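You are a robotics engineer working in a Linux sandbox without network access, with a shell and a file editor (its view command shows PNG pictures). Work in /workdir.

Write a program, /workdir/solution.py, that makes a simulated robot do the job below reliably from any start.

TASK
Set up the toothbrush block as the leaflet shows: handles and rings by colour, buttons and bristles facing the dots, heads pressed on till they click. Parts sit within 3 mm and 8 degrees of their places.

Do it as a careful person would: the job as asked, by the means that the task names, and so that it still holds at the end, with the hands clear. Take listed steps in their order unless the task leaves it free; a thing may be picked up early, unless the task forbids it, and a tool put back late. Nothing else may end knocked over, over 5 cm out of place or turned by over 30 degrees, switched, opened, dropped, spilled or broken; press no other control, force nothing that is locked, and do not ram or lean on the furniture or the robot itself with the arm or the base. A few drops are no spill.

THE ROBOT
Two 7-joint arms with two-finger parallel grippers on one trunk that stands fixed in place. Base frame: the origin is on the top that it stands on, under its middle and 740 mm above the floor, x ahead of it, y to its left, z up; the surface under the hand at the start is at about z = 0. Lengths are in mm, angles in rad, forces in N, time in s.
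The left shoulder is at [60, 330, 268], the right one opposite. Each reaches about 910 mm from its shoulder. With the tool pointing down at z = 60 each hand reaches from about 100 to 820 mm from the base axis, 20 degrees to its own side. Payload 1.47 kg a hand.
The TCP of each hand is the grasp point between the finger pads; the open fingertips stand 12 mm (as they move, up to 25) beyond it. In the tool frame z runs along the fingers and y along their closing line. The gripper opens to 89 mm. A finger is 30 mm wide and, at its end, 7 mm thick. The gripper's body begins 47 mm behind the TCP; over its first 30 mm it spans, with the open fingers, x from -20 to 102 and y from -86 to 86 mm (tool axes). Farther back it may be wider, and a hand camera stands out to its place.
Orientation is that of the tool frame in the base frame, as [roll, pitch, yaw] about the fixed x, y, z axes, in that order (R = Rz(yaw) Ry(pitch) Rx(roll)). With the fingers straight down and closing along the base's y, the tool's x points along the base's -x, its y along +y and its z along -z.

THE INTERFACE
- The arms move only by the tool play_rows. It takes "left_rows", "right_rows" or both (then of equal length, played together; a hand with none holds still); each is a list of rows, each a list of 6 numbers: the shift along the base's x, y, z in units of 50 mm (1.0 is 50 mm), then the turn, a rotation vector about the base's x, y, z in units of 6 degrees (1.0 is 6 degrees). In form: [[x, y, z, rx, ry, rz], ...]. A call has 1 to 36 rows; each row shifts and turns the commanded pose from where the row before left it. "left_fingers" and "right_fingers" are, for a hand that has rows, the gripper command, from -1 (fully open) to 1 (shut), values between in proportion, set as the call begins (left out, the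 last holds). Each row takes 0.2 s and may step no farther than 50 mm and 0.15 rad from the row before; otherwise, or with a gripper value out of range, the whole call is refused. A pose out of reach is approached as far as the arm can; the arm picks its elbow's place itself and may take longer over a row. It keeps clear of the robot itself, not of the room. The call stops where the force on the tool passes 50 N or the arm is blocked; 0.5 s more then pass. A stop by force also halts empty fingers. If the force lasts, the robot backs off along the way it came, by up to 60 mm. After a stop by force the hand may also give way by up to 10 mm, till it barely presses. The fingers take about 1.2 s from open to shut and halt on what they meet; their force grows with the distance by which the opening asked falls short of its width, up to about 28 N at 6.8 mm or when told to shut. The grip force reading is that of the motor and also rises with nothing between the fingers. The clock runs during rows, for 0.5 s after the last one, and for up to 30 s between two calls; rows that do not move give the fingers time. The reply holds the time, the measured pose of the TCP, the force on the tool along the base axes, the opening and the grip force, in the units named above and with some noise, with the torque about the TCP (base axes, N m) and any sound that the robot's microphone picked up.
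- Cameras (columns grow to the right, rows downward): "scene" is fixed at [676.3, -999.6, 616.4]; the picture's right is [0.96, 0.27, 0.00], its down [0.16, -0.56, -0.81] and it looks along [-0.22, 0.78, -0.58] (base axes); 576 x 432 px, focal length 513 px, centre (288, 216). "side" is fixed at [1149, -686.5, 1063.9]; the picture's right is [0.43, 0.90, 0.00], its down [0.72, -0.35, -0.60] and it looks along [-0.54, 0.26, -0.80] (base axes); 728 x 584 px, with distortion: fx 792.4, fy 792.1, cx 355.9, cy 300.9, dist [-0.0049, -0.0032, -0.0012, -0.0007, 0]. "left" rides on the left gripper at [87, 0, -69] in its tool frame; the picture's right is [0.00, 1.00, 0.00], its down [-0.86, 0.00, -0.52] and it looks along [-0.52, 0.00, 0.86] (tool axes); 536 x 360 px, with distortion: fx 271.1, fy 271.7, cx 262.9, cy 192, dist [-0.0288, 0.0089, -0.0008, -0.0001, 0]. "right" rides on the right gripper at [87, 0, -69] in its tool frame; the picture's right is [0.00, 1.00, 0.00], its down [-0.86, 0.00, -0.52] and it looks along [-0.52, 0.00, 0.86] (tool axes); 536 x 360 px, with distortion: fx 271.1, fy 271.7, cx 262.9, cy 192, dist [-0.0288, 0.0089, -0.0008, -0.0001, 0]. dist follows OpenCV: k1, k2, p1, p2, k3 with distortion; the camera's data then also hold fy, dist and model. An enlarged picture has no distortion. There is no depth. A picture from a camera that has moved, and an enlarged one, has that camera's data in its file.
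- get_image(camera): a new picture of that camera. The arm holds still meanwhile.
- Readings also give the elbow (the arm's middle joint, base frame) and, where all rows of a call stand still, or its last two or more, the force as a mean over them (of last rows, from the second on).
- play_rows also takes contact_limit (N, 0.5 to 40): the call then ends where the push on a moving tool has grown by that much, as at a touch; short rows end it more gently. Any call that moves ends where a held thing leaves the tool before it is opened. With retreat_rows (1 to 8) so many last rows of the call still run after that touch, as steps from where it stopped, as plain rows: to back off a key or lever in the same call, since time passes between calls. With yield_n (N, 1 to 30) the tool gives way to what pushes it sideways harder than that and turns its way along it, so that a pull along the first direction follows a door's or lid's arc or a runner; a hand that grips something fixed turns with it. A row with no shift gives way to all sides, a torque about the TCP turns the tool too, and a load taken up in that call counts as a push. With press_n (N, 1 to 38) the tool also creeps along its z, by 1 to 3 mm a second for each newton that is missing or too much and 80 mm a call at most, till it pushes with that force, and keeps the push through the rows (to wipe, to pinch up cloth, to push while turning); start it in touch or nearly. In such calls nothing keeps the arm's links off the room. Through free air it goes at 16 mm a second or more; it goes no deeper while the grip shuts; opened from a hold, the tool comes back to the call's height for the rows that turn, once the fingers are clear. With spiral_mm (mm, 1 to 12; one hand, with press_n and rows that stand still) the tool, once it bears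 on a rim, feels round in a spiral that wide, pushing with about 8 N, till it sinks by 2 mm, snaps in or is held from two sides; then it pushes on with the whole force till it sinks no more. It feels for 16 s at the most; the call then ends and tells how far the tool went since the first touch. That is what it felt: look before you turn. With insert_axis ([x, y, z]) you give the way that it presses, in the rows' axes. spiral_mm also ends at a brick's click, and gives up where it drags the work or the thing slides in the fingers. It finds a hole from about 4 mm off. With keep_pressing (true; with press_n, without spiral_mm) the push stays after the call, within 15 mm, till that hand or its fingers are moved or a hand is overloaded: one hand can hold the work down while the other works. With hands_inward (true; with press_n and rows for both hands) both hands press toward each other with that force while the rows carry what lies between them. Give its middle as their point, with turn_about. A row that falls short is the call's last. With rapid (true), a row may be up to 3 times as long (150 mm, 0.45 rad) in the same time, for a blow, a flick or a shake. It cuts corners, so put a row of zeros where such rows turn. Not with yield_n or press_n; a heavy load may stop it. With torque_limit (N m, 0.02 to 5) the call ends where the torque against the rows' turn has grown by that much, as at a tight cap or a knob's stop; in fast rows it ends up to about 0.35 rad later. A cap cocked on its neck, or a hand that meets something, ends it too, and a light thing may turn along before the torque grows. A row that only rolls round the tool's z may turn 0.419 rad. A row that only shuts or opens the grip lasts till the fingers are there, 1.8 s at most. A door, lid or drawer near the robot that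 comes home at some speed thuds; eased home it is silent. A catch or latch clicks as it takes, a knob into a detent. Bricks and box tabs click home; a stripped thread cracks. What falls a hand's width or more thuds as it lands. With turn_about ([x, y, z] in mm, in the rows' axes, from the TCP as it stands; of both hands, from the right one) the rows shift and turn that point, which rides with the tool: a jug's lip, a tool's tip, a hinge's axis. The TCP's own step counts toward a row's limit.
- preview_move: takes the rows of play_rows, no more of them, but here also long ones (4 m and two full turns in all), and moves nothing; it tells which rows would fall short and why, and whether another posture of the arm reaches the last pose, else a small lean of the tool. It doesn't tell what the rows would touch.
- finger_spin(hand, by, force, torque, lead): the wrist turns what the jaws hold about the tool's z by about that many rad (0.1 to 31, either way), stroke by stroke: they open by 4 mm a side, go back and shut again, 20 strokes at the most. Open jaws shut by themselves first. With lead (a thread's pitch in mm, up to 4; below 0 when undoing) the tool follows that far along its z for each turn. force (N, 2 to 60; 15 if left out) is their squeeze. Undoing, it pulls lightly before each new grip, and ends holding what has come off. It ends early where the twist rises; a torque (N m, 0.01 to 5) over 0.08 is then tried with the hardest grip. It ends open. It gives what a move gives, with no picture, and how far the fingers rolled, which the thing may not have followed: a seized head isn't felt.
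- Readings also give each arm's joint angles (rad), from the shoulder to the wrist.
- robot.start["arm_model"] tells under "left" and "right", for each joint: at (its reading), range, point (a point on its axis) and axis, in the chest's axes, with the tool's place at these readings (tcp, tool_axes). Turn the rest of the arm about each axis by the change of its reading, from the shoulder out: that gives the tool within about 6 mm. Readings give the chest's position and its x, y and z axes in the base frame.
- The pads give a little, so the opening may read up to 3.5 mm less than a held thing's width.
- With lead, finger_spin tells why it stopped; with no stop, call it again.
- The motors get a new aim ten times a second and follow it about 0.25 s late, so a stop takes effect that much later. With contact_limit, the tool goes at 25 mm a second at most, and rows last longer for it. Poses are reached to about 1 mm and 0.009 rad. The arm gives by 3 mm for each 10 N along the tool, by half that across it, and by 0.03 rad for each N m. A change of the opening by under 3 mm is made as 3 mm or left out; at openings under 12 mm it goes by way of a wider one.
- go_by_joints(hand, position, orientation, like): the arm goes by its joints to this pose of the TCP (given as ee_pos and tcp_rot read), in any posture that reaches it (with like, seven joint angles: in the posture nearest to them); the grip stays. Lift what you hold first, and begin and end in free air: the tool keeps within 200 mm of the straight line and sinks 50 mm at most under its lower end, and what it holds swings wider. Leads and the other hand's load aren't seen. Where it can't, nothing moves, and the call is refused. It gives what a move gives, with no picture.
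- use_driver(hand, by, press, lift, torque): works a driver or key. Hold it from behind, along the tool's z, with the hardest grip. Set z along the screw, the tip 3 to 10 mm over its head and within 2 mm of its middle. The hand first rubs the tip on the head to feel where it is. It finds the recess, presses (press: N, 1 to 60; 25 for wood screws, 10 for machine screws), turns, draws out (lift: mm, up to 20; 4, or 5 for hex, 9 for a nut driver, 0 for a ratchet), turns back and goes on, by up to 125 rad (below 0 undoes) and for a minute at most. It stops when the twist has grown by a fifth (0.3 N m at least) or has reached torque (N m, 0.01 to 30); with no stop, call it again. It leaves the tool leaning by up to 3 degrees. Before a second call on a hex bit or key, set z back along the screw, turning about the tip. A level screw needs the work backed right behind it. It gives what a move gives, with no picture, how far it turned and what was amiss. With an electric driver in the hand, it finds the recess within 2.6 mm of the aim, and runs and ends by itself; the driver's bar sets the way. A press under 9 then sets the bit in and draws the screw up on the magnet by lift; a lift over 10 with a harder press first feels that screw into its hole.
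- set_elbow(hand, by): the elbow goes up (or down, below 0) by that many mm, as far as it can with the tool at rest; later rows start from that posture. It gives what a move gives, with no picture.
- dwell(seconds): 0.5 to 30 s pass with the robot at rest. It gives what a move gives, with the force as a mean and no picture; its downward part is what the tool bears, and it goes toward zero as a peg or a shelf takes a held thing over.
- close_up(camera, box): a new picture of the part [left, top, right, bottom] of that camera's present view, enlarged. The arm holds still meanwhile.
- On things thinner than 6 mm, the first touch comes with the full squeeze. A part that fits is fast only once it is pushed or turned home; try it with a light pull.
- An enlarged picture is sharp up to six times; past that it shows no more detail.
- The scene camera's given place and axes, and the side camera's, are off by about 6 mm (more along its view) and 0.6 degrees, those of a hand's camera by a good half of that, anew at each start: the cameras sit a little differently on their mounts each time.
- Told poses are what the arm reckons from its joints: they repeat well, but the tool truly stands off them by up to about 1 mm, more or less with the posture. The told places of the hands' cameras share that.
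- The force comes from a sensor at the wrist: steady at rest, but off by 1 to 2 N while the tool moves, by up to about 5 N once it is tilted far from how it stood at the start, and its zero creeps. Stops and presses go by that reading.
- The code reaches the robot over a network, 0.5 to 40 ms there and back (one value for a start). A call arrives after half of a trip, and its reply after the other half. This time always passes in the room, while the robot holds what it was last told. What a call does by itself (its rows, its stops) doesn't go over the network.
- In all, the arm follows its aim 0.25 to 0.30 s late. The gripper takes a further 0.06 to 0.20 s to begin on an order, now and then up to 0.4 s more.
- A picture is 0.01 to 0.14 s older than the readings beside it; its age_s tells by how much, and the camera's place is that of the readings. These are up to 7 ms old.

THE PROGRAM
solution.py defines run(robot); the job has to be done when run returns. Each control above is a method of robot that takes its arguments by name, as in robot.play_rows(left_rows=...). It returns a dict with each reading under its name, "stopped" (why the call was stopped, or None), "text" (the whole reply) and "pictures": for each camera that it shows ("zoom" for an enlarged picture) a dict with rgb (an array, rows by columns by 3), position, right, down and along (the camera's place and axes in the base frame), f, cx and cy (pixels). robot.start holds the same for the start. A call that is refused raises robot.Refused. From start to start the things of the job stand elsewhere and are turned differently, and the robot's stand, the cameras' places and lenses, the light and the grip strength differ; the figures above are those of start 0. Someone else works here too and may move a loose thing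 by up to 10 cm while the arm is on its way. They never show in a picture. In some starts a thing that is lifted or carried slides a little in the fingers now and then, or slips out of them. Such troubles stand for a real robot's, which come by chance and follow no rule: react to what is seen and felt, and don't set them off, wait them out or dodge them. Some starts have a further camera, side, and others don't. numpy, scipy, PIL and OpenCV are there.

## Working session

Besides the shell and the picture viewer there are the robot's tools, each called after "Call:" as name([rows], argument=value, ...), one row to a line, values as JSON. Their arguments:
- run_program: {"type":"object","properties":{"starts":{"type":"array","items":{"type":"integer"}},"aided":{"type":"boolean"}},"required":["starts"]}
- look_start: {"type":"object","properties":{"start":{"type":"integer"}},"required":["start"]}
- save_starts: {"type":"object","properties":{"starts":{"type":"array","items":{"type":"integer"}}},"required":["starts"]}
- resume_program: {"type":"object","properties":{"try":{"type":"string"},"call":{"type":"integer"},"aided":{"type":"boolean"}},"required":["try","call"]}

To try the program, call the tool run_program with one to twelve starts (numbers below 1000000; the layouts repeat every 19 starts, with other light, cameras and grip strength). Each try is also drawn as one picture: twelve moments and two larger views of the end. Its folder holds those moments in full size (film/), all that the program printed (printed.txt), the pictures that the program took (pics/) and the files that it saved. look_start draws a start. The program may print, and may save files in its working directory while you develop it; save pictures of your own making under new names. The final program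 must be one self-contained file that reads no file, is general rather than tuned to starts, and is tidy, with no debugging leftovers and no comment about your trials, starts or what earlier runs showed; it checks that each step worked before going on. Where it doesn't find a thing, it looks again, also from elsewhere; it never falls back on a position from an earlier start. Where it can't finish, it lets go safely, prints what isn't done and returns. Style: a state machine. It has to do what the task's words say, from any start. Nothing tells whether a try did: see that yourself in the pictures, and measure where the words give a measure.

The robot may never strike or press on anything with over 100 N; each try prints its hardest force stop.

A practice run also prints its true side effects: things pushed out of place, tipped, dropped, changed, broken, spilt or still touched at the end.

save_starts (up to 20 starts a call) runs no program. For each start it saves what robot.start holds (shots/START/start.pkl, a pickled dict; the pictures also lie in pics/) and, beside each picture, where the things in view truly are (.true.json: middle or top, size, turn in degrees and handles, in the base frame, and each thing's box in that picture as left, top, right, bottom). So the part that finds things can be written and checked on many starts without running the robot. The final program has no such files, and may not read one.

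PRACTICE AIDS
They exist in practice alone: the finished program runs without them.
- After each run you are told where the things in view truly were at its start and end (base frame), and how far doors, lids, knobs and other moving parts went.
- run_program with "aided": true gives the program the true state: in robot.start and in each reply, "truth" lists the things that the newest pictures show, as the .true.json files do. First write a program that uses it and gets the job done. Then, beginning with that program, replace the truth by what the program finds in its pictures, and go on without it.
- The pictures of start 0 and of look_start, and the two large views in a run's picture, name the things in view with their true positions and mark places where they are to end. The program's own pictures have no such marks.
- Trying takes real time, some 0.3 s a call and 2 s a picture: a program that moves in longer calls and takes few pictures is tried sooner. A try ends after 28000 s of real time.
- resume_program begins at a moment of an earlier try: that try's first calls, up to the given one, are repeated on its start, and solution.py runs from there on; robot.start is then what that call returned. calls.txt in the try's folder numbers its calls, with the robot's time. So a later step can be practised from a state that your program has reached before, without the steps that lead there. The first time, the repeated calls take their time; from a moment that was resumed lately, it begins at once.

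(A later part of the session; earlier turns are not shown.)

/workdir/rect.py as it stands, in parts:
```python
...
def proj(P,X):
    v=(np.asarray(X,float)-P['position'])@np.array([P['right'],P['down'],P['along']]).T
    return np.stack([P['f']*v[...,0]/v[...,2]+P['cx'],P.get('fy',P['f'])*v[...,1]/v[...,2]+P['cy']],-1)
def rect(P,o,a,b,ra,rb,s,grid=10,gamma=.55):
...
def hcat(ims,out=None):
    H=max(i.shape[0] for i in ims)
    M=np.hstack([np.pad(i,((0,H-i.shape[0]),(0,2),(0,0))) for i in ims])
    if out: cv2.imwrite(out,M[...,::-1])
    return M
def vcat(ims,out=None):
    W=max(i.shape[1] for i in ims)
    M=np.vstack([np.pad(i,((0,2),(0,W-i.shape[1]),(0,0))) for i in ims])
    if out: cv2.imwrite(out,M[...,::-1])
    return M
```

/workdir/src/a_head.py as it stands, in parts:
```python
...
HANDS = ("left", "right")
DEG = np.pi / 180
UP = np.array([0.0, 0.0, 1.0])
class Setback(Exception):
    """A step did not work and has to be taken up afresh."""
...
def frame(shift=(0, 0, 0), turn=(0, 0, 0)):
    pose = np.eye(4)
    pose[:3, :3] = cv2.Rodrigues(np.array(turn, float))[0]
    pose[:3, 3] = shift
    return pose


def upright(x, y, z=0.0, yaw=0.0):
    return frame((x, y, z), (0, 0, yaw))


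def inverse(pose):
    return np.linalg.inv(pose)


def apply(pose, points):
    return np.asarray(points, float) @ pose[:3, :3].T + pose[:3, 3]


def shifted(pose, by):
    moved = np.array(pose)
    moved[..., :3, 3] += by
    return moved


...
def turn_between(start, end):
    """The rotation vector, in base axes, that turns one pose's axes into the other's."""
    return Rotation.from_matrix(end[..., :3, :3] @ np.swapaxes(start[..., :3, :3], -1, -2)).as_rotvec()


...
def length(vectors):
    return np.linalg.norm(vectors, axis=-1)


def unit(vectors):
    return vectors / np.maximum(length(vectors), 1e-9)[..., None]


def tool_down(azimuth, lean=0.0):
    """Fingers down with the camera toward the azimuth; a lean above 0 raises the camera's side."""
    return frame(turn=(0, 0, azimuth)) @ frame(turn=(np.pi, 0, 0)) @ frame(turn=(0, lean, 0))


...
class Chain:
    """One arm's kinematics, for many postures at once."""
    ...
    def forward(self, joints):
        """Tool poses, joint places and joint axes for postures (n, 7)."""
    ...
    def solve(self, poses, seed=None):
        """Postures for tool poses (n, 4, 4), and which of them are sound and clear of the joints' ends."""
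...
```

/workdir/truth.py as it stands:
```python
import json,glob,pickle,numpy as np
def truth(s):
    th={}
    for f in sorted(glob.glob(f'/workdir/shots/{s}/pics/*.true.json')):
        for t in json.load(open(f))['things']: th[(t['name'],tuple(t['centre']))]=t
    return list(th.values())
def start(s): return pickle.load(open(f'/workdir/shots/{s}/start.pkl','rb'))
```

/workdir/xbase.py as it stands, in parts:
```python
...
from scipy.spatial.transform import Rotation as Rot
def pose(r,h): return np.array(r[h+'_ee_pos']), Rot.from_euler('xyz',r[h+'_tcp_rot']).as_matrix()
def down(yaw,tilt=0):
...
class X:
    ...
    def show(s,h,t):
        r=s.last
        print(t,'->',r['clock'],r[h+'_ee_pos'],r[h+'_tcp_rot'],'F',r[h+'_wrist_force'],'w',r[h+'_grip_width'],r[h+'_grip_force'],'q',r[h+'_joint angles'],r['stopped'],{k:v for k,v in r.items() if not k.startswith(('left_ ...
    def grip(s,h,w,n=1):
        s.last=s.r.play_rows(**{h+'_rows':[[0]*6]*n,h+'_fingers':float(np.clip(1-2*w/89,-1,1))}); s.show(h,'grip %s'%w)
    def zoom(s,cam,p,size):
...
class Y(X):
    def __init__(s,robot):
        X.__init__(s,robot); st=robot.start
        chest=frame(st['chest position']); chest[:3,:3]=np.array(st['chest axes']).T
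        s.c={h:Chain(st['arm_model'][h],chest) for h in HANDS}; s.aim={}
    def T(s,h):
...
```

```bash
cd /workdir; cat > src/b_shapes.py <<'E'


# --------------------------------------------------------------------------- shapes

@dataclass
class Solid:
    """A box, or a cylinder about its own z, swollen by a pad."""
    pose: np.ndarray
    half: tuple
    round: bool = False
    pad: float = 0.0

    def at(self, pose):
        return Solid(pose @ self.pose, self.half, self.round, self.pad)

    def local(self, points):
        return (points - self.pose[:3, 3]) @ self.pose[:3, :3]

    def distance(self, points):
        x, y, z = np.moveaxis(np.abs(self.local(points)), -1, 0)
        if self.round:
            x, y = np.hypot(x, y), np.zeros_like(y)
        over = np.array([x - self.half[0], y - self.half[1], z - self.half[2]])
        return np.sqrt((np.maximum(over, 0) ** 2).sum(0)) + np.minimum(over.max(0), 0) - self.pad

    def hides(self, eyes, points):
        """Whether the sight lines from eyes to points pass through the solid's box."""
        start, end = self.local(eyes), self.local(points)
        half = (np.array(self.half) + 0.8 * self.pad) * ((0.85, 0.85, 1) if self.round else 1)
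        first, second = (-half - start) / (end - start + 1e-9), (half - start) / (end - start + 1e-9)
        return np.maximum(np.minimum(first, second).max(-1), 0) < np.minimum(np.maximum(first, second).min(-1), 0.995)


def box(xs, ys, zs):
    spans = np.array([xs, ys, zs], float)
    return Solid(frame(spans.mean(1)), tuple(np.abs(spans[:, 1] - spans[:, 0]) / 2))


def post(radius, low, high, x=0.0, y=0.0):
    return Solid(frame((x, y, (low + high) / 2)), (radius, radius, (high - low) / 2), True)


def circle(radius, z, count, x=0.0, y=0.0):
    angles = (np.arange(count) + 0.5) * 2 * np.pi / count
    return np.column_stack([x + radius * np.cos(angles), y + radius * np.sin(angles), np.full(count, z)])


def rectangle(xs, ys, z, step):
    corners = np.array([(xs[0], ys[0], z), (xs[1], ys[0], z), (xs[1], ys[1], z), (xs[0], ys[1], z)], float)
    return np.vstack([np.linspace(a, b, round(length(b - a) / step), endpoint=False)
                      for a, b in zip(corners, np.roll(corners, -1, 0))])


def flat_edges(*loops):
    """Edges that lie on a thing's top.  An edge is four vectors: middle, way and its two faces' normals."""
    pairs = [(a, b) for loop in loops for a, b in zip(loop, np.roll(loop, -1, 0))]
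    return np.array([((a + b) / 2, b - a, UP, -UP) for a, b in pairs])


class Body:
    """A stack of round or oval sections (z, radius in x[, radius in y]) about the z of a pose."""

    def __init__(self, sections, pose=np.eye(4), sides=48):
        self.sections = np.array([(row[1], row[-1], row[0]) for row in sections], float)
        self.pose, self.sides = pose, sides

    def holds(self, points):
        x, y, z = np.moveaxis(apply(inverse(self.pose), points), -1, 0)
        a, b = (np.maximum(np.interp(z, self.sections[:, 2], self.sections[:, i], 0, 0) - 0.1, 1e-6) for i in (0, 1))
        return (x / a) ** 2 + (y / b) ** 2 < 1

    def edges(self):
        ends = self.sections[[0, -1]] * (0.01, 0.01, 1)
        rows = [ends[:1]] + [np.linspace(a, b, 1 + int(length(b - a) / 2.5), endpoint=False)
                             for a, b in zip(self.sections, self.sections[1:])] + [self.sections[-1:], ends[1:]]
        net = apply(self.pose, np.vstack(rows)[:, None] * circle(1, 1, self.sides))
        after = np.roll(net, -1, 1)
        faces = unit(np.cross(after[1:] - net[:-1], net[1:] - after[:-1]))
        around = np.stack([(net + after)[1:-1] / 2, (after - net)[1:-1], faces[:-1], faces[1:]], 2)
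        along = np.stack([(net[1:] + net[:-1]) / 2, net[1:] - net[:-1], faces, np.roll(faces, 1, 1)], 2)[1:-1]
        return np.vstack([around.reshape(-1, 4, 3), along.reshape(-1, 4, 3)])


@dataclass(eq=False)
class Kind:
    """A sort of thing: its shape, and where the fingers take it."""
    solids: list
    bodies: tuple = ()
    edges: np.ndarray = None
    period: float = 0.0     # the turn about its axis after which it looks the same; 0 for any
    holds: tuple = ()       # (height on the axis, width there, depth from the fingertips, offset along the pads)
    lead: float = 0.0       # the way it goes down into or over its seat

    def __post_init__(self):
        if self.edges is None:
            self.edges = np.vstack([body.edges() for body in self.bodies])
        self.height = self.edges[:, 0, 2].max()
        self.radius = length(self.edges[:, 0, :2]).max()

    def outline(self, eye):
        """Middles, ways and outward normals of the edges that show from an eye in the thing's frame."""
        middle, way, first, second = np.moveaxis(self.edges, 1, 0)
        sight = unit(eye - middle)
        facing = np.sum(first * sight, 1), np.sum(second * sight, 1)
        crease = (np.sum(first * second, 1) < 0.5) & (np.minimum(*facing) > 0.1)
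        chosen = np.flatnonzero((facing[0] * facing[1] < 0) | crease)
        rays = middle[chosen, None] + np.geomspace(0.6, 160, 48)[:, None] * sight[chosen, None]
        hidden = np.zeros(len(chosen), bool)
        for body in self.bodies:
            hidden |= body.holds(rays).any(1)
        chosen = chosen[~hidden]
        return middle[chosen], way[chosen], ((first + second) * ~crease[:, None])[chosen]

    def balls(self):
        """Spheres (x, y, z, radius) that fill the thing roughly."""
        rows = []
        for solid in self.solids:
            radius, reach = solid.half[0], max(solid.half[2] - solid.half[0], 0)
            rows += [(*(solid.pose[:3, 3] + z * UP), radius) for z in np.linspace(-reach, reach, 1 + int(reach / 5))]
        return np.array(rows)


HOLES = ((-98, 14.2), (-36, 14.2), (22, 15.7), (88, 28.0))      # x and radius
DOTS = {"teal": (-98, -28, 30), "pink": (-36, -28, 30)}
BLOCK_TOP, HOLE_FLOOR, RACK_TOP = 30.0, 7.0, 10.0
BUTTON = np.array([0, -14.4, 90])
BRUSH = frame((0, 0, 62.2), (np.pi / 2, 0, 0))                  # z along the bristles
SHEET = frame((0, -96, 3), (62 * DEG, 0, 0))                    # the leaflet's face, y up the page

BLOCK = Kind([box((-128, 128), (-42, 42), (0, BLOCK_TOP))], edges=flat_edges(
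    rectangle((-128, 128), (-42, 42), BLOCK_TOP, 4),
    *(circle(radius, BLOCK_TOP, 48, x) for x, radius in HOLES),
    *(circle(6, z, 24, x, y) for x, y, z in DOTS.values())))
RACK = Kind([box((-25, 175), (-22, 22), (0, RACK_TOP))] + [post(5, 0, 26, x) for x in (0, 50, 100, 150)],
            edges=flat_edges(rectangle((-25, 175), (-22, 22), RACK_TOP, 4)))
LEAFLET = Kind([box((-222, 222), (-10, 307), (-130, 10)).at(SHEET)],
               edges=flat_edges(apply(SHEET, rectangle((-210, 210), (0, 297), 0, 10))))
HANDLE = Kind([post(13.5, 0, 132), post(4, 132, 158)],
              [Body([(0, 12.3), (1.5, 13.4), (80, 13.5), (100, 13.1), (118, 12.1), (132, 10.3)]),
               Body([(132, 4.2), (137.5, 4.2)], sides=20), Body([(137.5, 2.1), (156, 2.1), (158, 1.2)], sides=16)],
              period=2 * np.pi, holds=[(100, 26.5, 10, 0), (70, 27, 10, 0)], lead=23)
RING = Kind([post(10, 0, 6)], [Body([(0, 9.2), (0.8, 10), (5.2, 10), (6, 9.2)])],
            holds=[(3.5, 20, 2.2, 0), (4, 20, 1.8, 9), (4, 20, 1.8, -9)], lead=26)
HEAD = Kind([post(7.5, 0, 55), post(9, 55, 69, y=-3)],
            [Body([(0, 7.3), (13, 7.3), (42, 3.5), (56, 3.0)], sides=32),
             Body([(-2.6, 6.5), (2.6, 6.5)], BRUSH, 32), Body([(2.6, 5.7), (9.7, 5.7)], BRUSH, 24)],
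            period=2 * np.pi, holds=[(9, 15, 5, 0), (9, 15, 4, 8), (9, 15, 4, -8)], lead=7)
COVER = Kind([post(13.5, 0, 36)], [Body([(0, 13.4), (33.5, 13.4), (36, 11)])], holds=[(23, 27, 9, 0)], lead=34)
TUBE = Kind([post(15, 0, 40), box((-19.5, 19.5), (-13, 13), (40, 85)), box((-23, 23), (-7, 7), (85, 130))],
            [Body([(0, 15), (25, 15), (130, 23, 0.6)])], period=np.pi, holds=[(100, 13, 10, 0)], lead=23)
BEAKER = Kind([post(29.5, 0, 85)], [Body([(0, 26.5), (25, 27), (85, 29.5)], sides=72)],
              holds=[(80, 59, 12, 0)], lead=23)


@dataclass(eq=False)
class Thing:
    name: str
    kind: Kind
    colour: str = ""
    base: "Thing" = None        # what it goes in or on
    seat: np.ndarray = None     # its place in the frame of that
    pose: np.ndarray = None     # None while it is not known
    last_seen: np.ndarray = None
    done: bool = False
    attempts: int = 0

    def solids(self):
        return [] if self.pose is None else [solid.at(self.pose) for solid in self.kind.solids]

    def middle(self):
        return apply(self.pose, UP * self.kind.height / 2)


# --------------------------------------------------------------------------- the robot's own shape

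FULL_OPENING, PALM = 89.0, 46.5
LENS = frame((87, 0, -69), (0, -0.5443, 0)) @ frame(turn=(0, 0, np.pi / 2))     # a hand's camera in its tool frame
POLE = [post(51, 0, 42), post(46, 42, 80), box((-120, 78), (-28, 28), (79, 102)), post(22, 100, 120, -85),
        post(20, 0, 900).at(frame((0, 0, 95), (0, -0.2, 0)))]
BODY_BALLS = np.array(
    [(x, y, -59, 12.5) for x in (-10, 4, 18) for y in range(-40, 41, 16)]
    + [(3, y, -85, 32) for y in (-22, 0, 22)] + [(0, y, -118, 37) for y in (-17, 17)]
    + [(-43, y, z, 17) for y in (-8, 8) for z in (-93, -109)]
    + [(93, 0, -83, 23), (50, 0, -115, 12), (65, 0, -105, 12), (78, 0, -95, 12)]
    + [(0, 0, z, 52) for z in (-170, -215, -255)])


def fingertips(opening):
    """How far the fingertips stand beyond the TCP."""
    return np.sqrt(55 ** 2 - (opening / 2 - 9) ** 2) - 30


def finger_balls(opening):
    y, z = opening / 2, fingertips(opening)
    one = np.array([(x, y + 3.5, z - back, 3.5) for x in (-12.5, -6, 0, 6, 12.5) for back in (3.5, 9)]
                   + [(x, y + 7, z - back, 7) for x in (-9, 0, 9) for back in (17, 27, 37)]
                   + [(x, y + 11.5, z - 47, 8.5) for x in (-7, 7)]
                   + [(0, y + 20, z - 55, 11), (0, y + 28, z - 62, 11), (0, y + 41, z - 72, 12)])
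    return np.vstack([one, one * (1, -1, 1, 1)])


def finger_solids(opening):
    y, z = opening / 2, fingertips(opening)
    spans = (((0, 7.5), (z - 10, z + 0.5)), ((0, 15), (z - 41, z - 10)), ((3, 50), (z - 75, z - 41)))
    return [box((-16.5, 16.5), side * (y + np.array(ys)), zs) for side in (-1, 1) for ys, zs in spans]
E
cat > src/d_motion.py <<'E'


# --------------------------------------------------------------------------- moving the arms

CRUISE = 180.0      # fingers and loads pass over loose things at this height


class Arm:
    """One arm: its readings, and the calls that move it."""

    def __init__(self, robot, name):
        self.robot, self.name = robot, name
        chest = frame(robot.start["chest position"])
        chest[:3, :3] = np.array(robot.start["chest axes"]).T
        self.chain = Chain(robot.start["arm_model"][name], chest)
        self.mount = np.eye(4)      # the camera's true pose in its told one
        self.load = None            # the thing in the fingers
        self.load_pose = None       # its pose in the tool frame
        self.rest = None            # the posture in which it waits for the other arm
        self.read(robot.start)

    def read(self, reply):
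        self.reply = reply
        turn = Rotation.from_euler("xyz", reply[self.name + "_tcp_rot"]).as_rotvec()
        self.pose = frame(reply[self.name + "_ee_pos"], turn)
        self.joints = np.array(reply[self.name + "_joint angles"])
        self.opening = reply[self.name + "_grip_width"]

    def play(self, rows, **options):
        """Plays rows of shifts and turns; tells whether the call was stopped."""
        rows = np.array(rows, float) / np.repeat([50, 6 * DEG], 3)
        self.read(self.robot.play_rows(**{self.name + "_rows": rows.tolist()}, **options))
        return self.reply["stopped"] is not None

    def shift(self, by, turn=(0, 0, 0), step=20.0, **options):
        count = int(np.clip(np.ceil(max(length(by) / step, length(turn) / 0.08)), 1, 36))
        return self.play([np.hstack([by, turn]) / count] * count, **options)

    def move(self, goal, **options):
        """Goes straight to a pose.  A turn too small for the arm to make is left out."""
        turn = turn_between(self.pose, goal)
        return self.shift(goal[:3, 3] - self.pose[:3, 3], turn * (length(turn) > 0.011), **options)

    def glide(self, goal, **options):
        if self.move(goal, **options) or length(goal[:3, 3] - self.pose[:3, 3]) > 4:
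            raise Setback(f"the {self.name} hand did not get to its goal ({self.reply['stopped']})")

    def home_in(self, point, goal, within):
        """Nudges the tool till a point of its frame lies at the goal."""
        for _ in range(5):
            miss = goal - apply(self.pose, point)
            if length(miss) < within:
                break
            self.shift(miss * (1.0 if length(miss) > 1.5 else 0.7))

    def fingers(self, opening):
        order = float(np.clip(1 - 2 * opening / FULL_OPENING, -1, 1))
        self.play([np.zeros(6)], **{self.name + "_fingers": order})

    def swing(self, joints):
        """Goes by the joints, in legs so short that the tool stays near a straight line."""
        legs = int(np.ceil(max(np.abs(joints - self.joints)[:6].max(), 0.01) / 0.9))
        for posture in np.linspace(self.joints, joints, legs + 1)[1:]:
            pose = self.chain.forward(posture)[0][0]
            self.read(self.robot.go_by_joints(
                hand=self.name, position=pose[:3, 3].tolist(), like=posture.tolist(),
                orientation=Rotation.from_matrix(pose[:3, :3]).as_euler("xyz").tolist()))
            if self.reply["stopped"]:
                raise Setback(f"the {self.name} arm was stopped on its way ({self.reply['stopped']})")

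    def folded(self, bearing, wrist=np.pi / 2, height=400.0):
        """The posture with the hand drawn in, at that angle of the first joint."""
        azimuth = bearing * np.sign(self.chain.axes[0, 2])
        place = self.chain.shoulder * (1, 1, 0) + (230 * np.cos(azimuth), 230 * np.sin(azimuth), height)
        joints = self.chain.solve(shifted(tool_down(azimuth), place)[None])[0][0]
        joints[6] = wrist
        return joints

    def postures(self, poses, seed=None):
        """Postures for poses, and which are usable: not stretched, the camera off the forearm."""
        joints, sound = self.chain.solve(poses, seed)
        return joints, sound & (joints[:, 3] > 0.68) & (joints[:, 5] < 2.35) & (np.abs(joints[:, 4]) < 2.2)

    def link_balls(self, joints):
        """Spheres (n, m, 4) round upper arm, forearm and wrist."""
        points = self.chain.forward(joints)[1]
        shoulder, elbow, wrist = points[:, 1], points[:, 3], points[:, 4]
        middles = [(shoulder + elbow) / 2, elbow] + [elbow + part * (wrist - elbow) for part in (0.25, 0.5, 0.75, 1)]
        radii = np.broadcast_to(np.array([100.0, 100, 90, 80, 75, 75])[:, None], (len(points), 6, 1))
        return np.concatenate([np.stack(middles, 1), radii], 2)

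    def column(self):
        return post(68, 0, 330, *self.chain.shoulder[:2])

    def solids(self, joints):
        """The whole arm in a posture, as the other arm has to keep off it."""
        tool = self.chain.forward(joints)[0][0]
        hand = [box((-58, 45), (-90, 90), (-290, 26)), box((45, 115), (-18, 18), (-130, -62))]
        return ([self.column(), post(118, 150, 345, *self.chain.shoulder[:2])] + [solid.at(tool) for solid in hand]
                + [Solid(frame(ball[:3]), (0, 0, 0), pad=ball[3]) for ball in self.link_balls(joints)[0]])


def carried(poses, balls):
    """Spheres (m, 4) of a moving frame, at each of its poses (n, 4, 4)."""
    middles = balls[:, :3] @ np.swapaxes(poses[:, :3, :3], 1, 2) + poses[:, None, :3, 3]
    return np.concatenate([middles, np.broadcast_to(balls[:, 3:], (*middles.shape[:2], 1))], 2)


def gaps(balls, solids):
    """The least gap between each set of spheres (n, m, 4) and the solids, up to 50 mm."""
    least = np.full(len(balls), 50.0)
    middles = balls[..., :3].mean(1)
    reach = (length(balls[..., :3] - middles[:, None]) + balls[..., 3]).max(1, initial=0)
    for solid in solids:
        near = np.flatnonzero(solid.distance(middles) - reach < least)
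        if len(near):
            least[near] = np.minimum(least[near], (solid.distance(balls[near, :, :3]) - balls[near, :, 3]).min(1))
    return least


class Room:
    """Everything that an arm has to keep off, and the ways round it."""

    BEARINGS = circle(1, 0, 24)

    def __init__(self, arms, things):
        self.arms, self.things = arms, things
        self.limits = np.full(len(self.BEARINGS), np.inf)

    def other(self, arm):
        return self.arms[1 - self.arms.index(arm)]

    def fence(self, leaflet):
        """A wall may stand right behind the leaflet: the arms go no farther that way than it or their own sweep."""
        taken = np.vstack([apply(leaflet.pose, rectangle((-210, 210), (-96, 96), 0, 96))]
                          + [circle(235, 0, 24, *arm.chain.shoulder[:2]) for arm in self.arms])
        behind = self.BEARINGS @ leaflet.pose[:3, 1] > np.cos(25 * DEG)
        self.limits = np.where(behind, (taken @ self.BEARINGS.T).max(0), np.inf)

    def solids(self, arm, without=()):
        other = self.other(arm)
        return (POLE + [arm.column()] + other.solids(other.joints if other.rest is None else other.rest)
                + [solid for thing in self.things if thing not in without for solid in thing.solids()])

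    def clearance(self, arm, joints, hand, solids):
        """The least gap that the arm, with the spheres of its hand, keeps in each posture."""
        sets = carried(arm.chain.forward(joints)[0], hand), arm.link_balls(joints)
        ends = np.concatenate([sets[0][:, ::3], sets[1][:, 3:]], 1)
        to_wall = (self.limits - ends[..., :3] @ self.BEARINGS.T - ends[..., 3:]).min((1, 2), initial=50)
        apart = [solid for solid in solids if length((solid.pose[:3, 3] - arm.chain.shoulder)[:2]) > 1]
        return np.minimum(np.minimum(gaps(sets[0], solids), gaps(sets[1], apart)), to_wall + 15)

    def hand_balls(self, arm):
        balls = [BODY_BALLS, finger_balls(arm.opening)]
        if arm.load:
            balls.append(carried(arm.load_pose[None], arm.load.kind.balls())[0])
        return np.vstack(balls)

    def route(self, arm, goal):
        """Postures that lead to the goal high over the loose things, or None."""
        hand = self.hand_balls(arm)
        solids = self.solids(arm, [arm.load]) + [box((-2000, 2000), (-2000, 2000), (-100, CRUISE - 20))]
        ends = np.array([arm.joints, goal])
        at_ends = self.clearance(arm, ends, hand, solids)
        stops = [[], []]
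        for side, (joints, pose) in enumerate(zip(ends, arm.chain.forward(ends)[0])):
            inward = unit((arm.chain.shoulder - pose[:3, 3]) * (1, 1, 0))
            higher = [shifted(pose, up * UP + back * inward) for up, back in ((70, 0), (150, 0), (110, 90), (150, -80))]
            postures, usable = arm.postures(np.array(higher), joints)
            stops[side] = [*postures[usable], arm.folded(joints[0], joints[6], 450)]
        nodes = [*ends, *stops[0], *stops[1]]
        firsts, lasts = range(2, 2 + len(stops[0])), range(2 + len(stops[0]), len(nodes))
        ways = [(0, *a, *b, 1) for a in [(), *((i,) for i in firsts), *((i, firsts[-1]) for i in firsts[:-1])]
                for b in [(), *((i,) for i in lasts), *((lasts[-1], i) for i in lasts[:-1])]]
        checked = {}

        def free(a, b):
            if (a, b) not in checked:
                line = np.linspace(nodes[a], nodes[b], 3 + int(np.abs(nodes[a] - nodes[b]).max() / 0.04))
                allowed = np.minimum(18, (at_ends - 2 + 20 * np.abs(line[:, None] - ends)[..., :6].max(2)).min(1))
                checked[a, b] = np.all(self.clearance(arm, line, hand, solids) > allowed)
            return checked[a, b]

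        def effort(way):
            return sum(0.3 + length((nodes[a] - nodes[b])[:6]) for a, b in zip(way, way[1:]))

        for way in sorted(ways, key=effort):
            if all(free(a, b) for a, b in zip(way, way[1:])):
                return [nodes[i] for i in way[1:]]
        return None

    def follow(self, arm, goal):
        if np.abs(goal - arm.joints).max() < 0.02:
            return
        route = self.route(arm, goal)
        if route is None:
            raise Setback(f"the {arm.name} arm finds no clear way")
        for joints in route:
            arm.swing(joints)

    def travel(self, arm, goal):
        """Takes an arm to a posture, once the other has made room."""
        other = self.other(arm)
        if np.abs(other.rest - other.joints).max() > 0.15:
            self.follow(other, other.rest)
        self.follow(arm, goal)

    def choose_rests(self):
        """Each arm is to wait folded, turned as far from the things as it can."""
        places = np.array([thing.pose[:3, 3] for thing in self.things
                           if thing.pose is not None and thing.kind is not LEAFLET] + [np.zeros(3)])
        for arm in self.arms:
            best = -np.inf
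            for way in (-1, 1):
                bearings = np.arange(arm.joints[0], way * 2.4, way * 0.1)
                postures = np.array([arm.folded(bearing) for bearing in [arm.joints[0], *bearings]])
                clear = self.clearance(arm, postures, self.hand_balls(arm), self.solids(arm)) > 20
                for joints in postures[np.logical_and.accumulate(clear)]:
                    spare = length((arm.chain.forward(joints)[0][0, :3, 3] - places)[:, :2]).min()
                    if min(spare, 400) > best:
                        best, arm.rest = min(spare, 400), joints
E
cat > t4.py <<'E'
for f in 'a_head b_shapes d_motion'.split(): exec(open(f'src/{f}.py').read())
from truth import *
from rect import proj,hcat,vcat,rect
class Rb: pass
ims=[]
for s,cam in ((3,'side'),(10,'side'),(6,'side')):
    r=Rb(); r.start=start(s); P=r.start['pictures'][cam]; im=P['rgb'].copy()
    def ball(b,c):
        d=(b[:3]-P['position'])@P['along']; cv2.circle(im,tuple(proj(P,b[:3]).astype(int).tolist()),int(b[3]*P['f']/d),c,1)
    T={t['name']:t for t in truth(s)}; L=upright(*T['leaflet']['centre'][:2],0,T['leaflet']['yaw']*DEG)
    for p in apply(L,LEAFLET.edges[:,0]): ball(np.r_[p,2],(255,0,0))
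    for z in range(0,700,40): ball(np.r_[apply(POLE[-1].pose,[0,0,z-450]),20],(0,255,0))
    for h in HANDS:
        a=Arm(r,h); print(h,(a.chain.forward(a.joints)[0][0]-a.pose)[:3,3].round(1),a.folded(0).round(2))
        for b in a.link_balls(a.joints)[0]: ball(b,(255,0,0))
        for b in carried(a.pose[None],BODY_BALLS[18:])[0]: ball(b,(0,0,255))
    ims.append(cv2.resize(im,None,fx=.9,fy=.9))
Lg=pickle.load(open('runs/005_start5/log.pkl','rb'))
r=start(1); d=np.array([0,-1,0]); 
a=rect(r['pictures']['side'],[210,-155.5,10],d,[1,0,0],(-50,220),(-50,50),3,10,1)
r=start(2); d=np.array([.7071,-.7071,0])
b=rect(r['pictures']['right'],[435,-350,10],d,[.7071,.7071,0],(-50,220),(-50,50),3,10,1)
vcat([hcat(ims),hcat([a,b])],'/tmp/a.png')
E
python3 t4.py
```

```text
left [-0.1  0.2  0.1] [ 0.   -0.79  0.    2.19  0.    1.74  1.57]
right [ 0.4 -0.6  0.2] [ 0.   -0.79  0.    2.19  0.    1.74  1.57]
left [0.2 0.4 0.4] [ 0.   -0.79  0.    2.19 -0.    1.74  1.57]
right [ 0.4 -0.2  0.3] [-0.   -0.79  0.    2.19  0.    1.74  1.57]
left [ 0.4  1.  -0.3] [ 0.   -0.79  0.    2.19 -0.    1.74  1.57]
right [-0.5  0.3 -0.2] [-0.   -0.79  0.    2.19 -0.    1.74  1.57]
```

View /tmp/a.png

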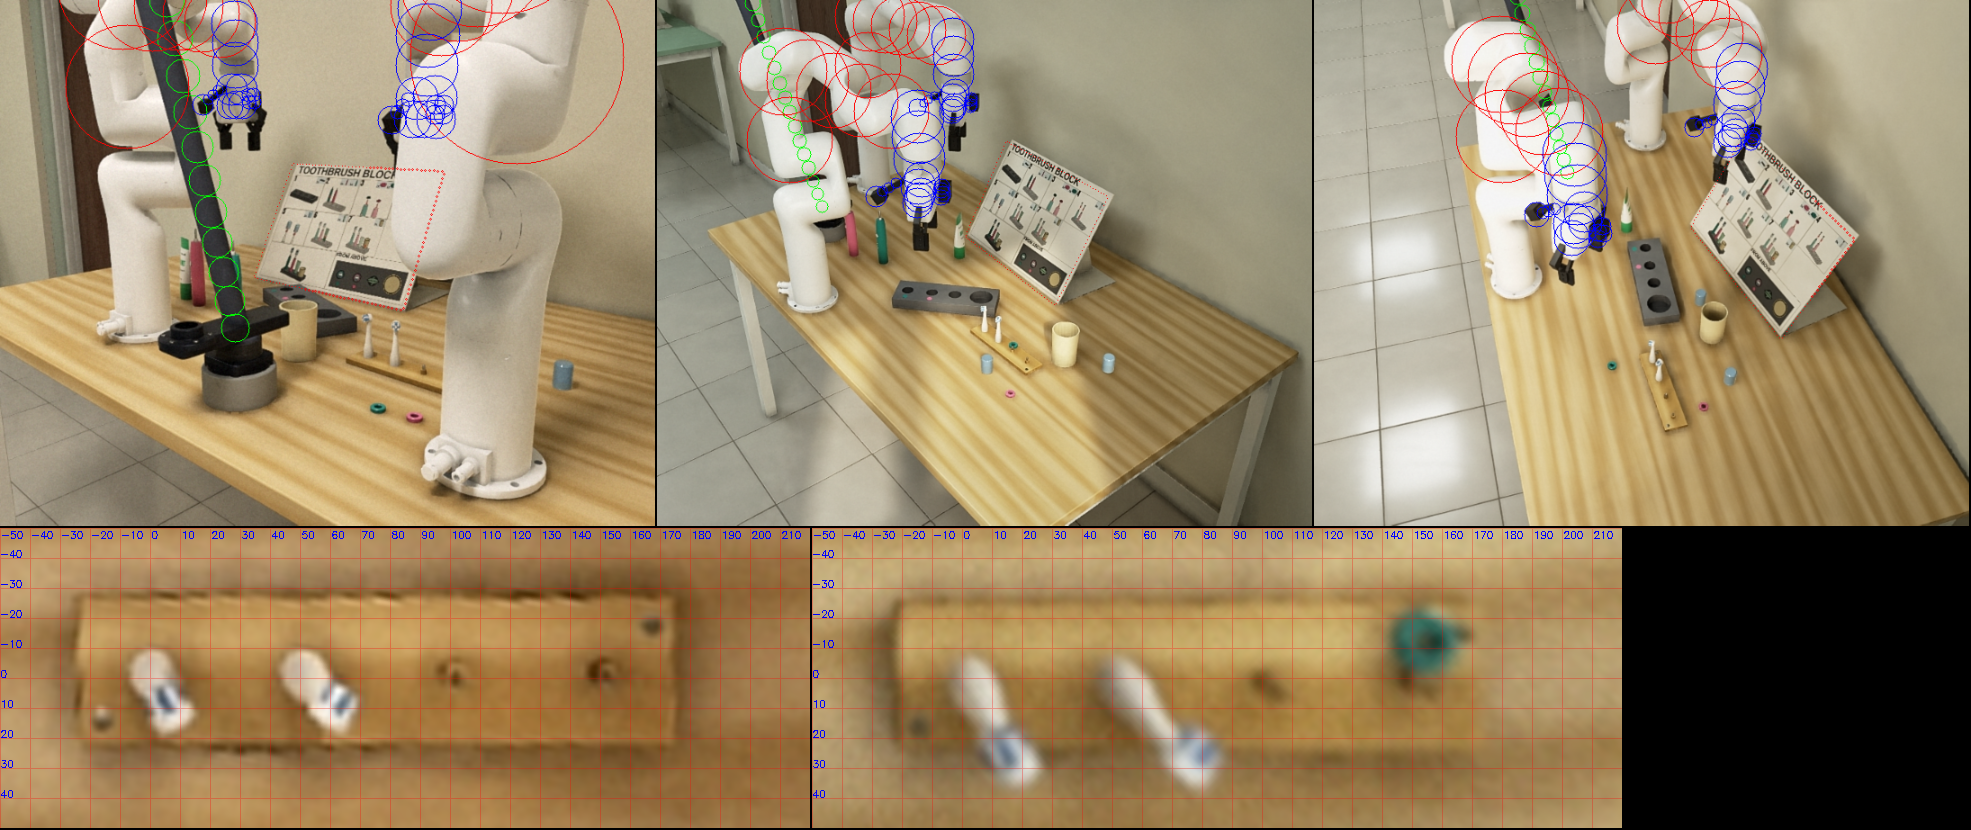

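Call:
save_starts(starts=[19,20,21,22,23,24,25,26,27,28,29,30,31,32,33,34,35,36,37])

```text
shots/19: start.pkl, pics/000_scene.true.json, pics/000_right.true.json, pics/000_left.true.json, pics/000_side.true.json
shots/20: start.pkl, pics/000_scene.true.json, pics/000_right.true.json, pics/000_left.true.json, pics/000_side.true.json
shots/21: start.pkl, pics/000_scene.true.json, pics/000_right.true.json, pics/000_left.true.json, pics/000_side.true.json
shots/22: start.pkl, pics/000_scene.true.json, pics/000_right.true.json, pics/000_left.true.json, pics/000_side.true.json
shots/23: start.pkl, pics/000_scene.true.json, pics/000_right.true.json, pics/000_left.true.json, pics/000_side.true.json
shots/24: start.pkl, pics/000_scene.true.json, pics/000_right.true.json, pics/000_left.true.json, pics/000_side.true.json
shots/25: start.pkl, pics/000_scene.true.json, pics/000_right.true.json, pics/000_left.true.json, pics/000_side.true.json
shots/26: start.pkl, pics/000_scene.true.json, pics/000_right.true.json, pics/000_left.true.json, pics/000_side.true.json
shots/27: start.pkl, pics/000_scene.true.json, pics/000_right.true.json, pics/000_left.true.json, pics/000_side.true.json
shots/28: start.pkl, pics/000_scene.true.json, pics/000_right.true.json, pics/000_left.true.json, pics/000_side.true.json
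shots/29: start.pkl, pics/000_scene.true.json, pics/000_right.true.json, pics/000_left.true.json, pics/000_side.true.json
shots/30: start.pkl, pics/000_scene.true.json, pics/000_right.true.json, pics/000_left.true.json, pics/000_side.true.json
shots/31: start.pkl, pics/000_scene.true.json, pics/000_right.true.json, pics/000_left.true.json, pics/000_side.true.json
shots/32: start.pkl, pics/000_scene.true.json, pics/000_right.true.json, pics/000_left.true.json, pics/000_side.true.json
shots/33: start.pkl, pics/000_scene.true.json, pics/000_right.true.json, pics/000_left.true.json, pics/000_side.true.json
shots/34: start.pkl, pics/000_scene.true.json, pics/000_right.true.json, pics/000_left.true.json, pics/000_side.true.json
shots/35: start.pkl, pics/000_scene.true.json, pics/000_right.true.json, pics/000_left.true.json, pics/000_side.true.json
shots/36: start.pkl, pics/000_scene.true.json, pics/000_right.true.json, pics/000_left.true.json, pics/000_side.true.json
shots/37: start.pkl, pics/000_scene.true.json, pics/000_right.true.json, pics/000_left.true.json, pics/000_side.true.json
```

```bash
cd /workdir; sed -i 's/(-22, 22)\(, (0, RACK\|, RACK\)/(-25, 25)\1/g' src/b_shapes.py; sed -i 's/sets\[1\]\[:, 3:\]\], 1)/sets[1]], 1)/' src/d_motion.py; cat > t5.py <<'E'
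for f in 'a_head b_shapes d_motion'.split(): exec(open(f'src/{f}.py').read())
from truth import *
from rect import proj,hcat,vcat,rect
A=np.full((700,700,3),255,'u1');B=A.copy(); th=[]
for s in range(38):
    st=start(s); T=truth(s)
    if s>=19: th.append(cv2.resize(st['pictures']['right' if st['right_ee_pos'][1]<-100 else 'left']['rgb'],(280,188)))
    if 'side' not in st['pictures']: print(s,'no side')
    for cam in('left','right'):
        P=dict(st['pictures'][cam]); K=np.array([[P['f'],0,P['cx']],[0,P['fy'],P['cy']],[0,0,1]]); im=cv2.blur(cv2.undistort(P['rgb'],K,P['dist']),(3,3)).astype(float)
        for t in T:
            O=upright(*t['centre'][:2],t['foot_top_z'][0],t['yaw']*DEG)
            for key,p,c in (('teal tooth',(0,0,110),(0,150,150)),('pink tooth',(0,0,110),(255,0,150)),('tube',(0,0,12),(0,200,0)),('cover',(0,0,25),(0,0,255)),('beaker',(0,0,12),(255,0,0)),('block',(30,28,30),(0,0,0)),('block',(0,70,0),(230,160,0)),('block',(0,-70,0),(230,160,0)),('leaflet',apply(SHEET,[150,130,0]),(170,170,170))):
                if key in t['name']:
                    u,v=proj(P,apply(O,p)).astype(int)
                    if 5<u<530 and 5<v<240:
                        r,g,b=np.log(im[v,u]+8)
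                        cv2.circle(A,(int(400+(r-g)*300),int(420-(g-b)*400)),2,c,-1); cv2.circle(B,(int(300+(r-b)*300),int(690-np.exp(g)*2.6)),2,c,-1)
for k in np.arange(-1,1.1,.25):
    cv2.line(A,(int(400+k*300),0),(int(400+k*300),700),(220,220,220) if abs(k)>.01 else (0,0,0));cv2.line(A,(0,int(420-k*400)),(700,int(420-k*400)),(220,220,220) if abs(k)>.01 else (0,0,0));cv2.line(B,(int(300+k*300),0),(int(300+k*300),700),(220,220,220) if abs(k)>.01 else (0,0,0))
vcat([hcat([A,B])]+[hcat(th[i:i+7]) for i in(0,7,14)],'/tmp/a.png')
E
python3 t5.py; python3 -c "
from truth import *
print([[t['centre'] for t in truth(s)]==[t['centre'] for t in truth(s+19)] for s in range(19)])
print([(start(s)['pictures']['scene']['position'].round().tolist(),start(s)['right_ee_pos'],start(s)['pictures']['right']['f']) for s in (0,19,7,26)])"
```

```text
[True, True, False, True, True, True, True, True, False, True, True, True, True, True, True, True, True, True, True]
[([676.0, -1000.0, 616.0], [413.3, -489.6, 309.4], 271.1), ([510.0, -1222.0, 948.0], [390.0, -508.0, 314.8], 271.1), ([34.0, -192.0, 914.0], [462.5, 3.7, 348.5], 271.1), ([726.0, 859.0, 698.0], [389.8, 41.7, 300.9], 271.1)]
```

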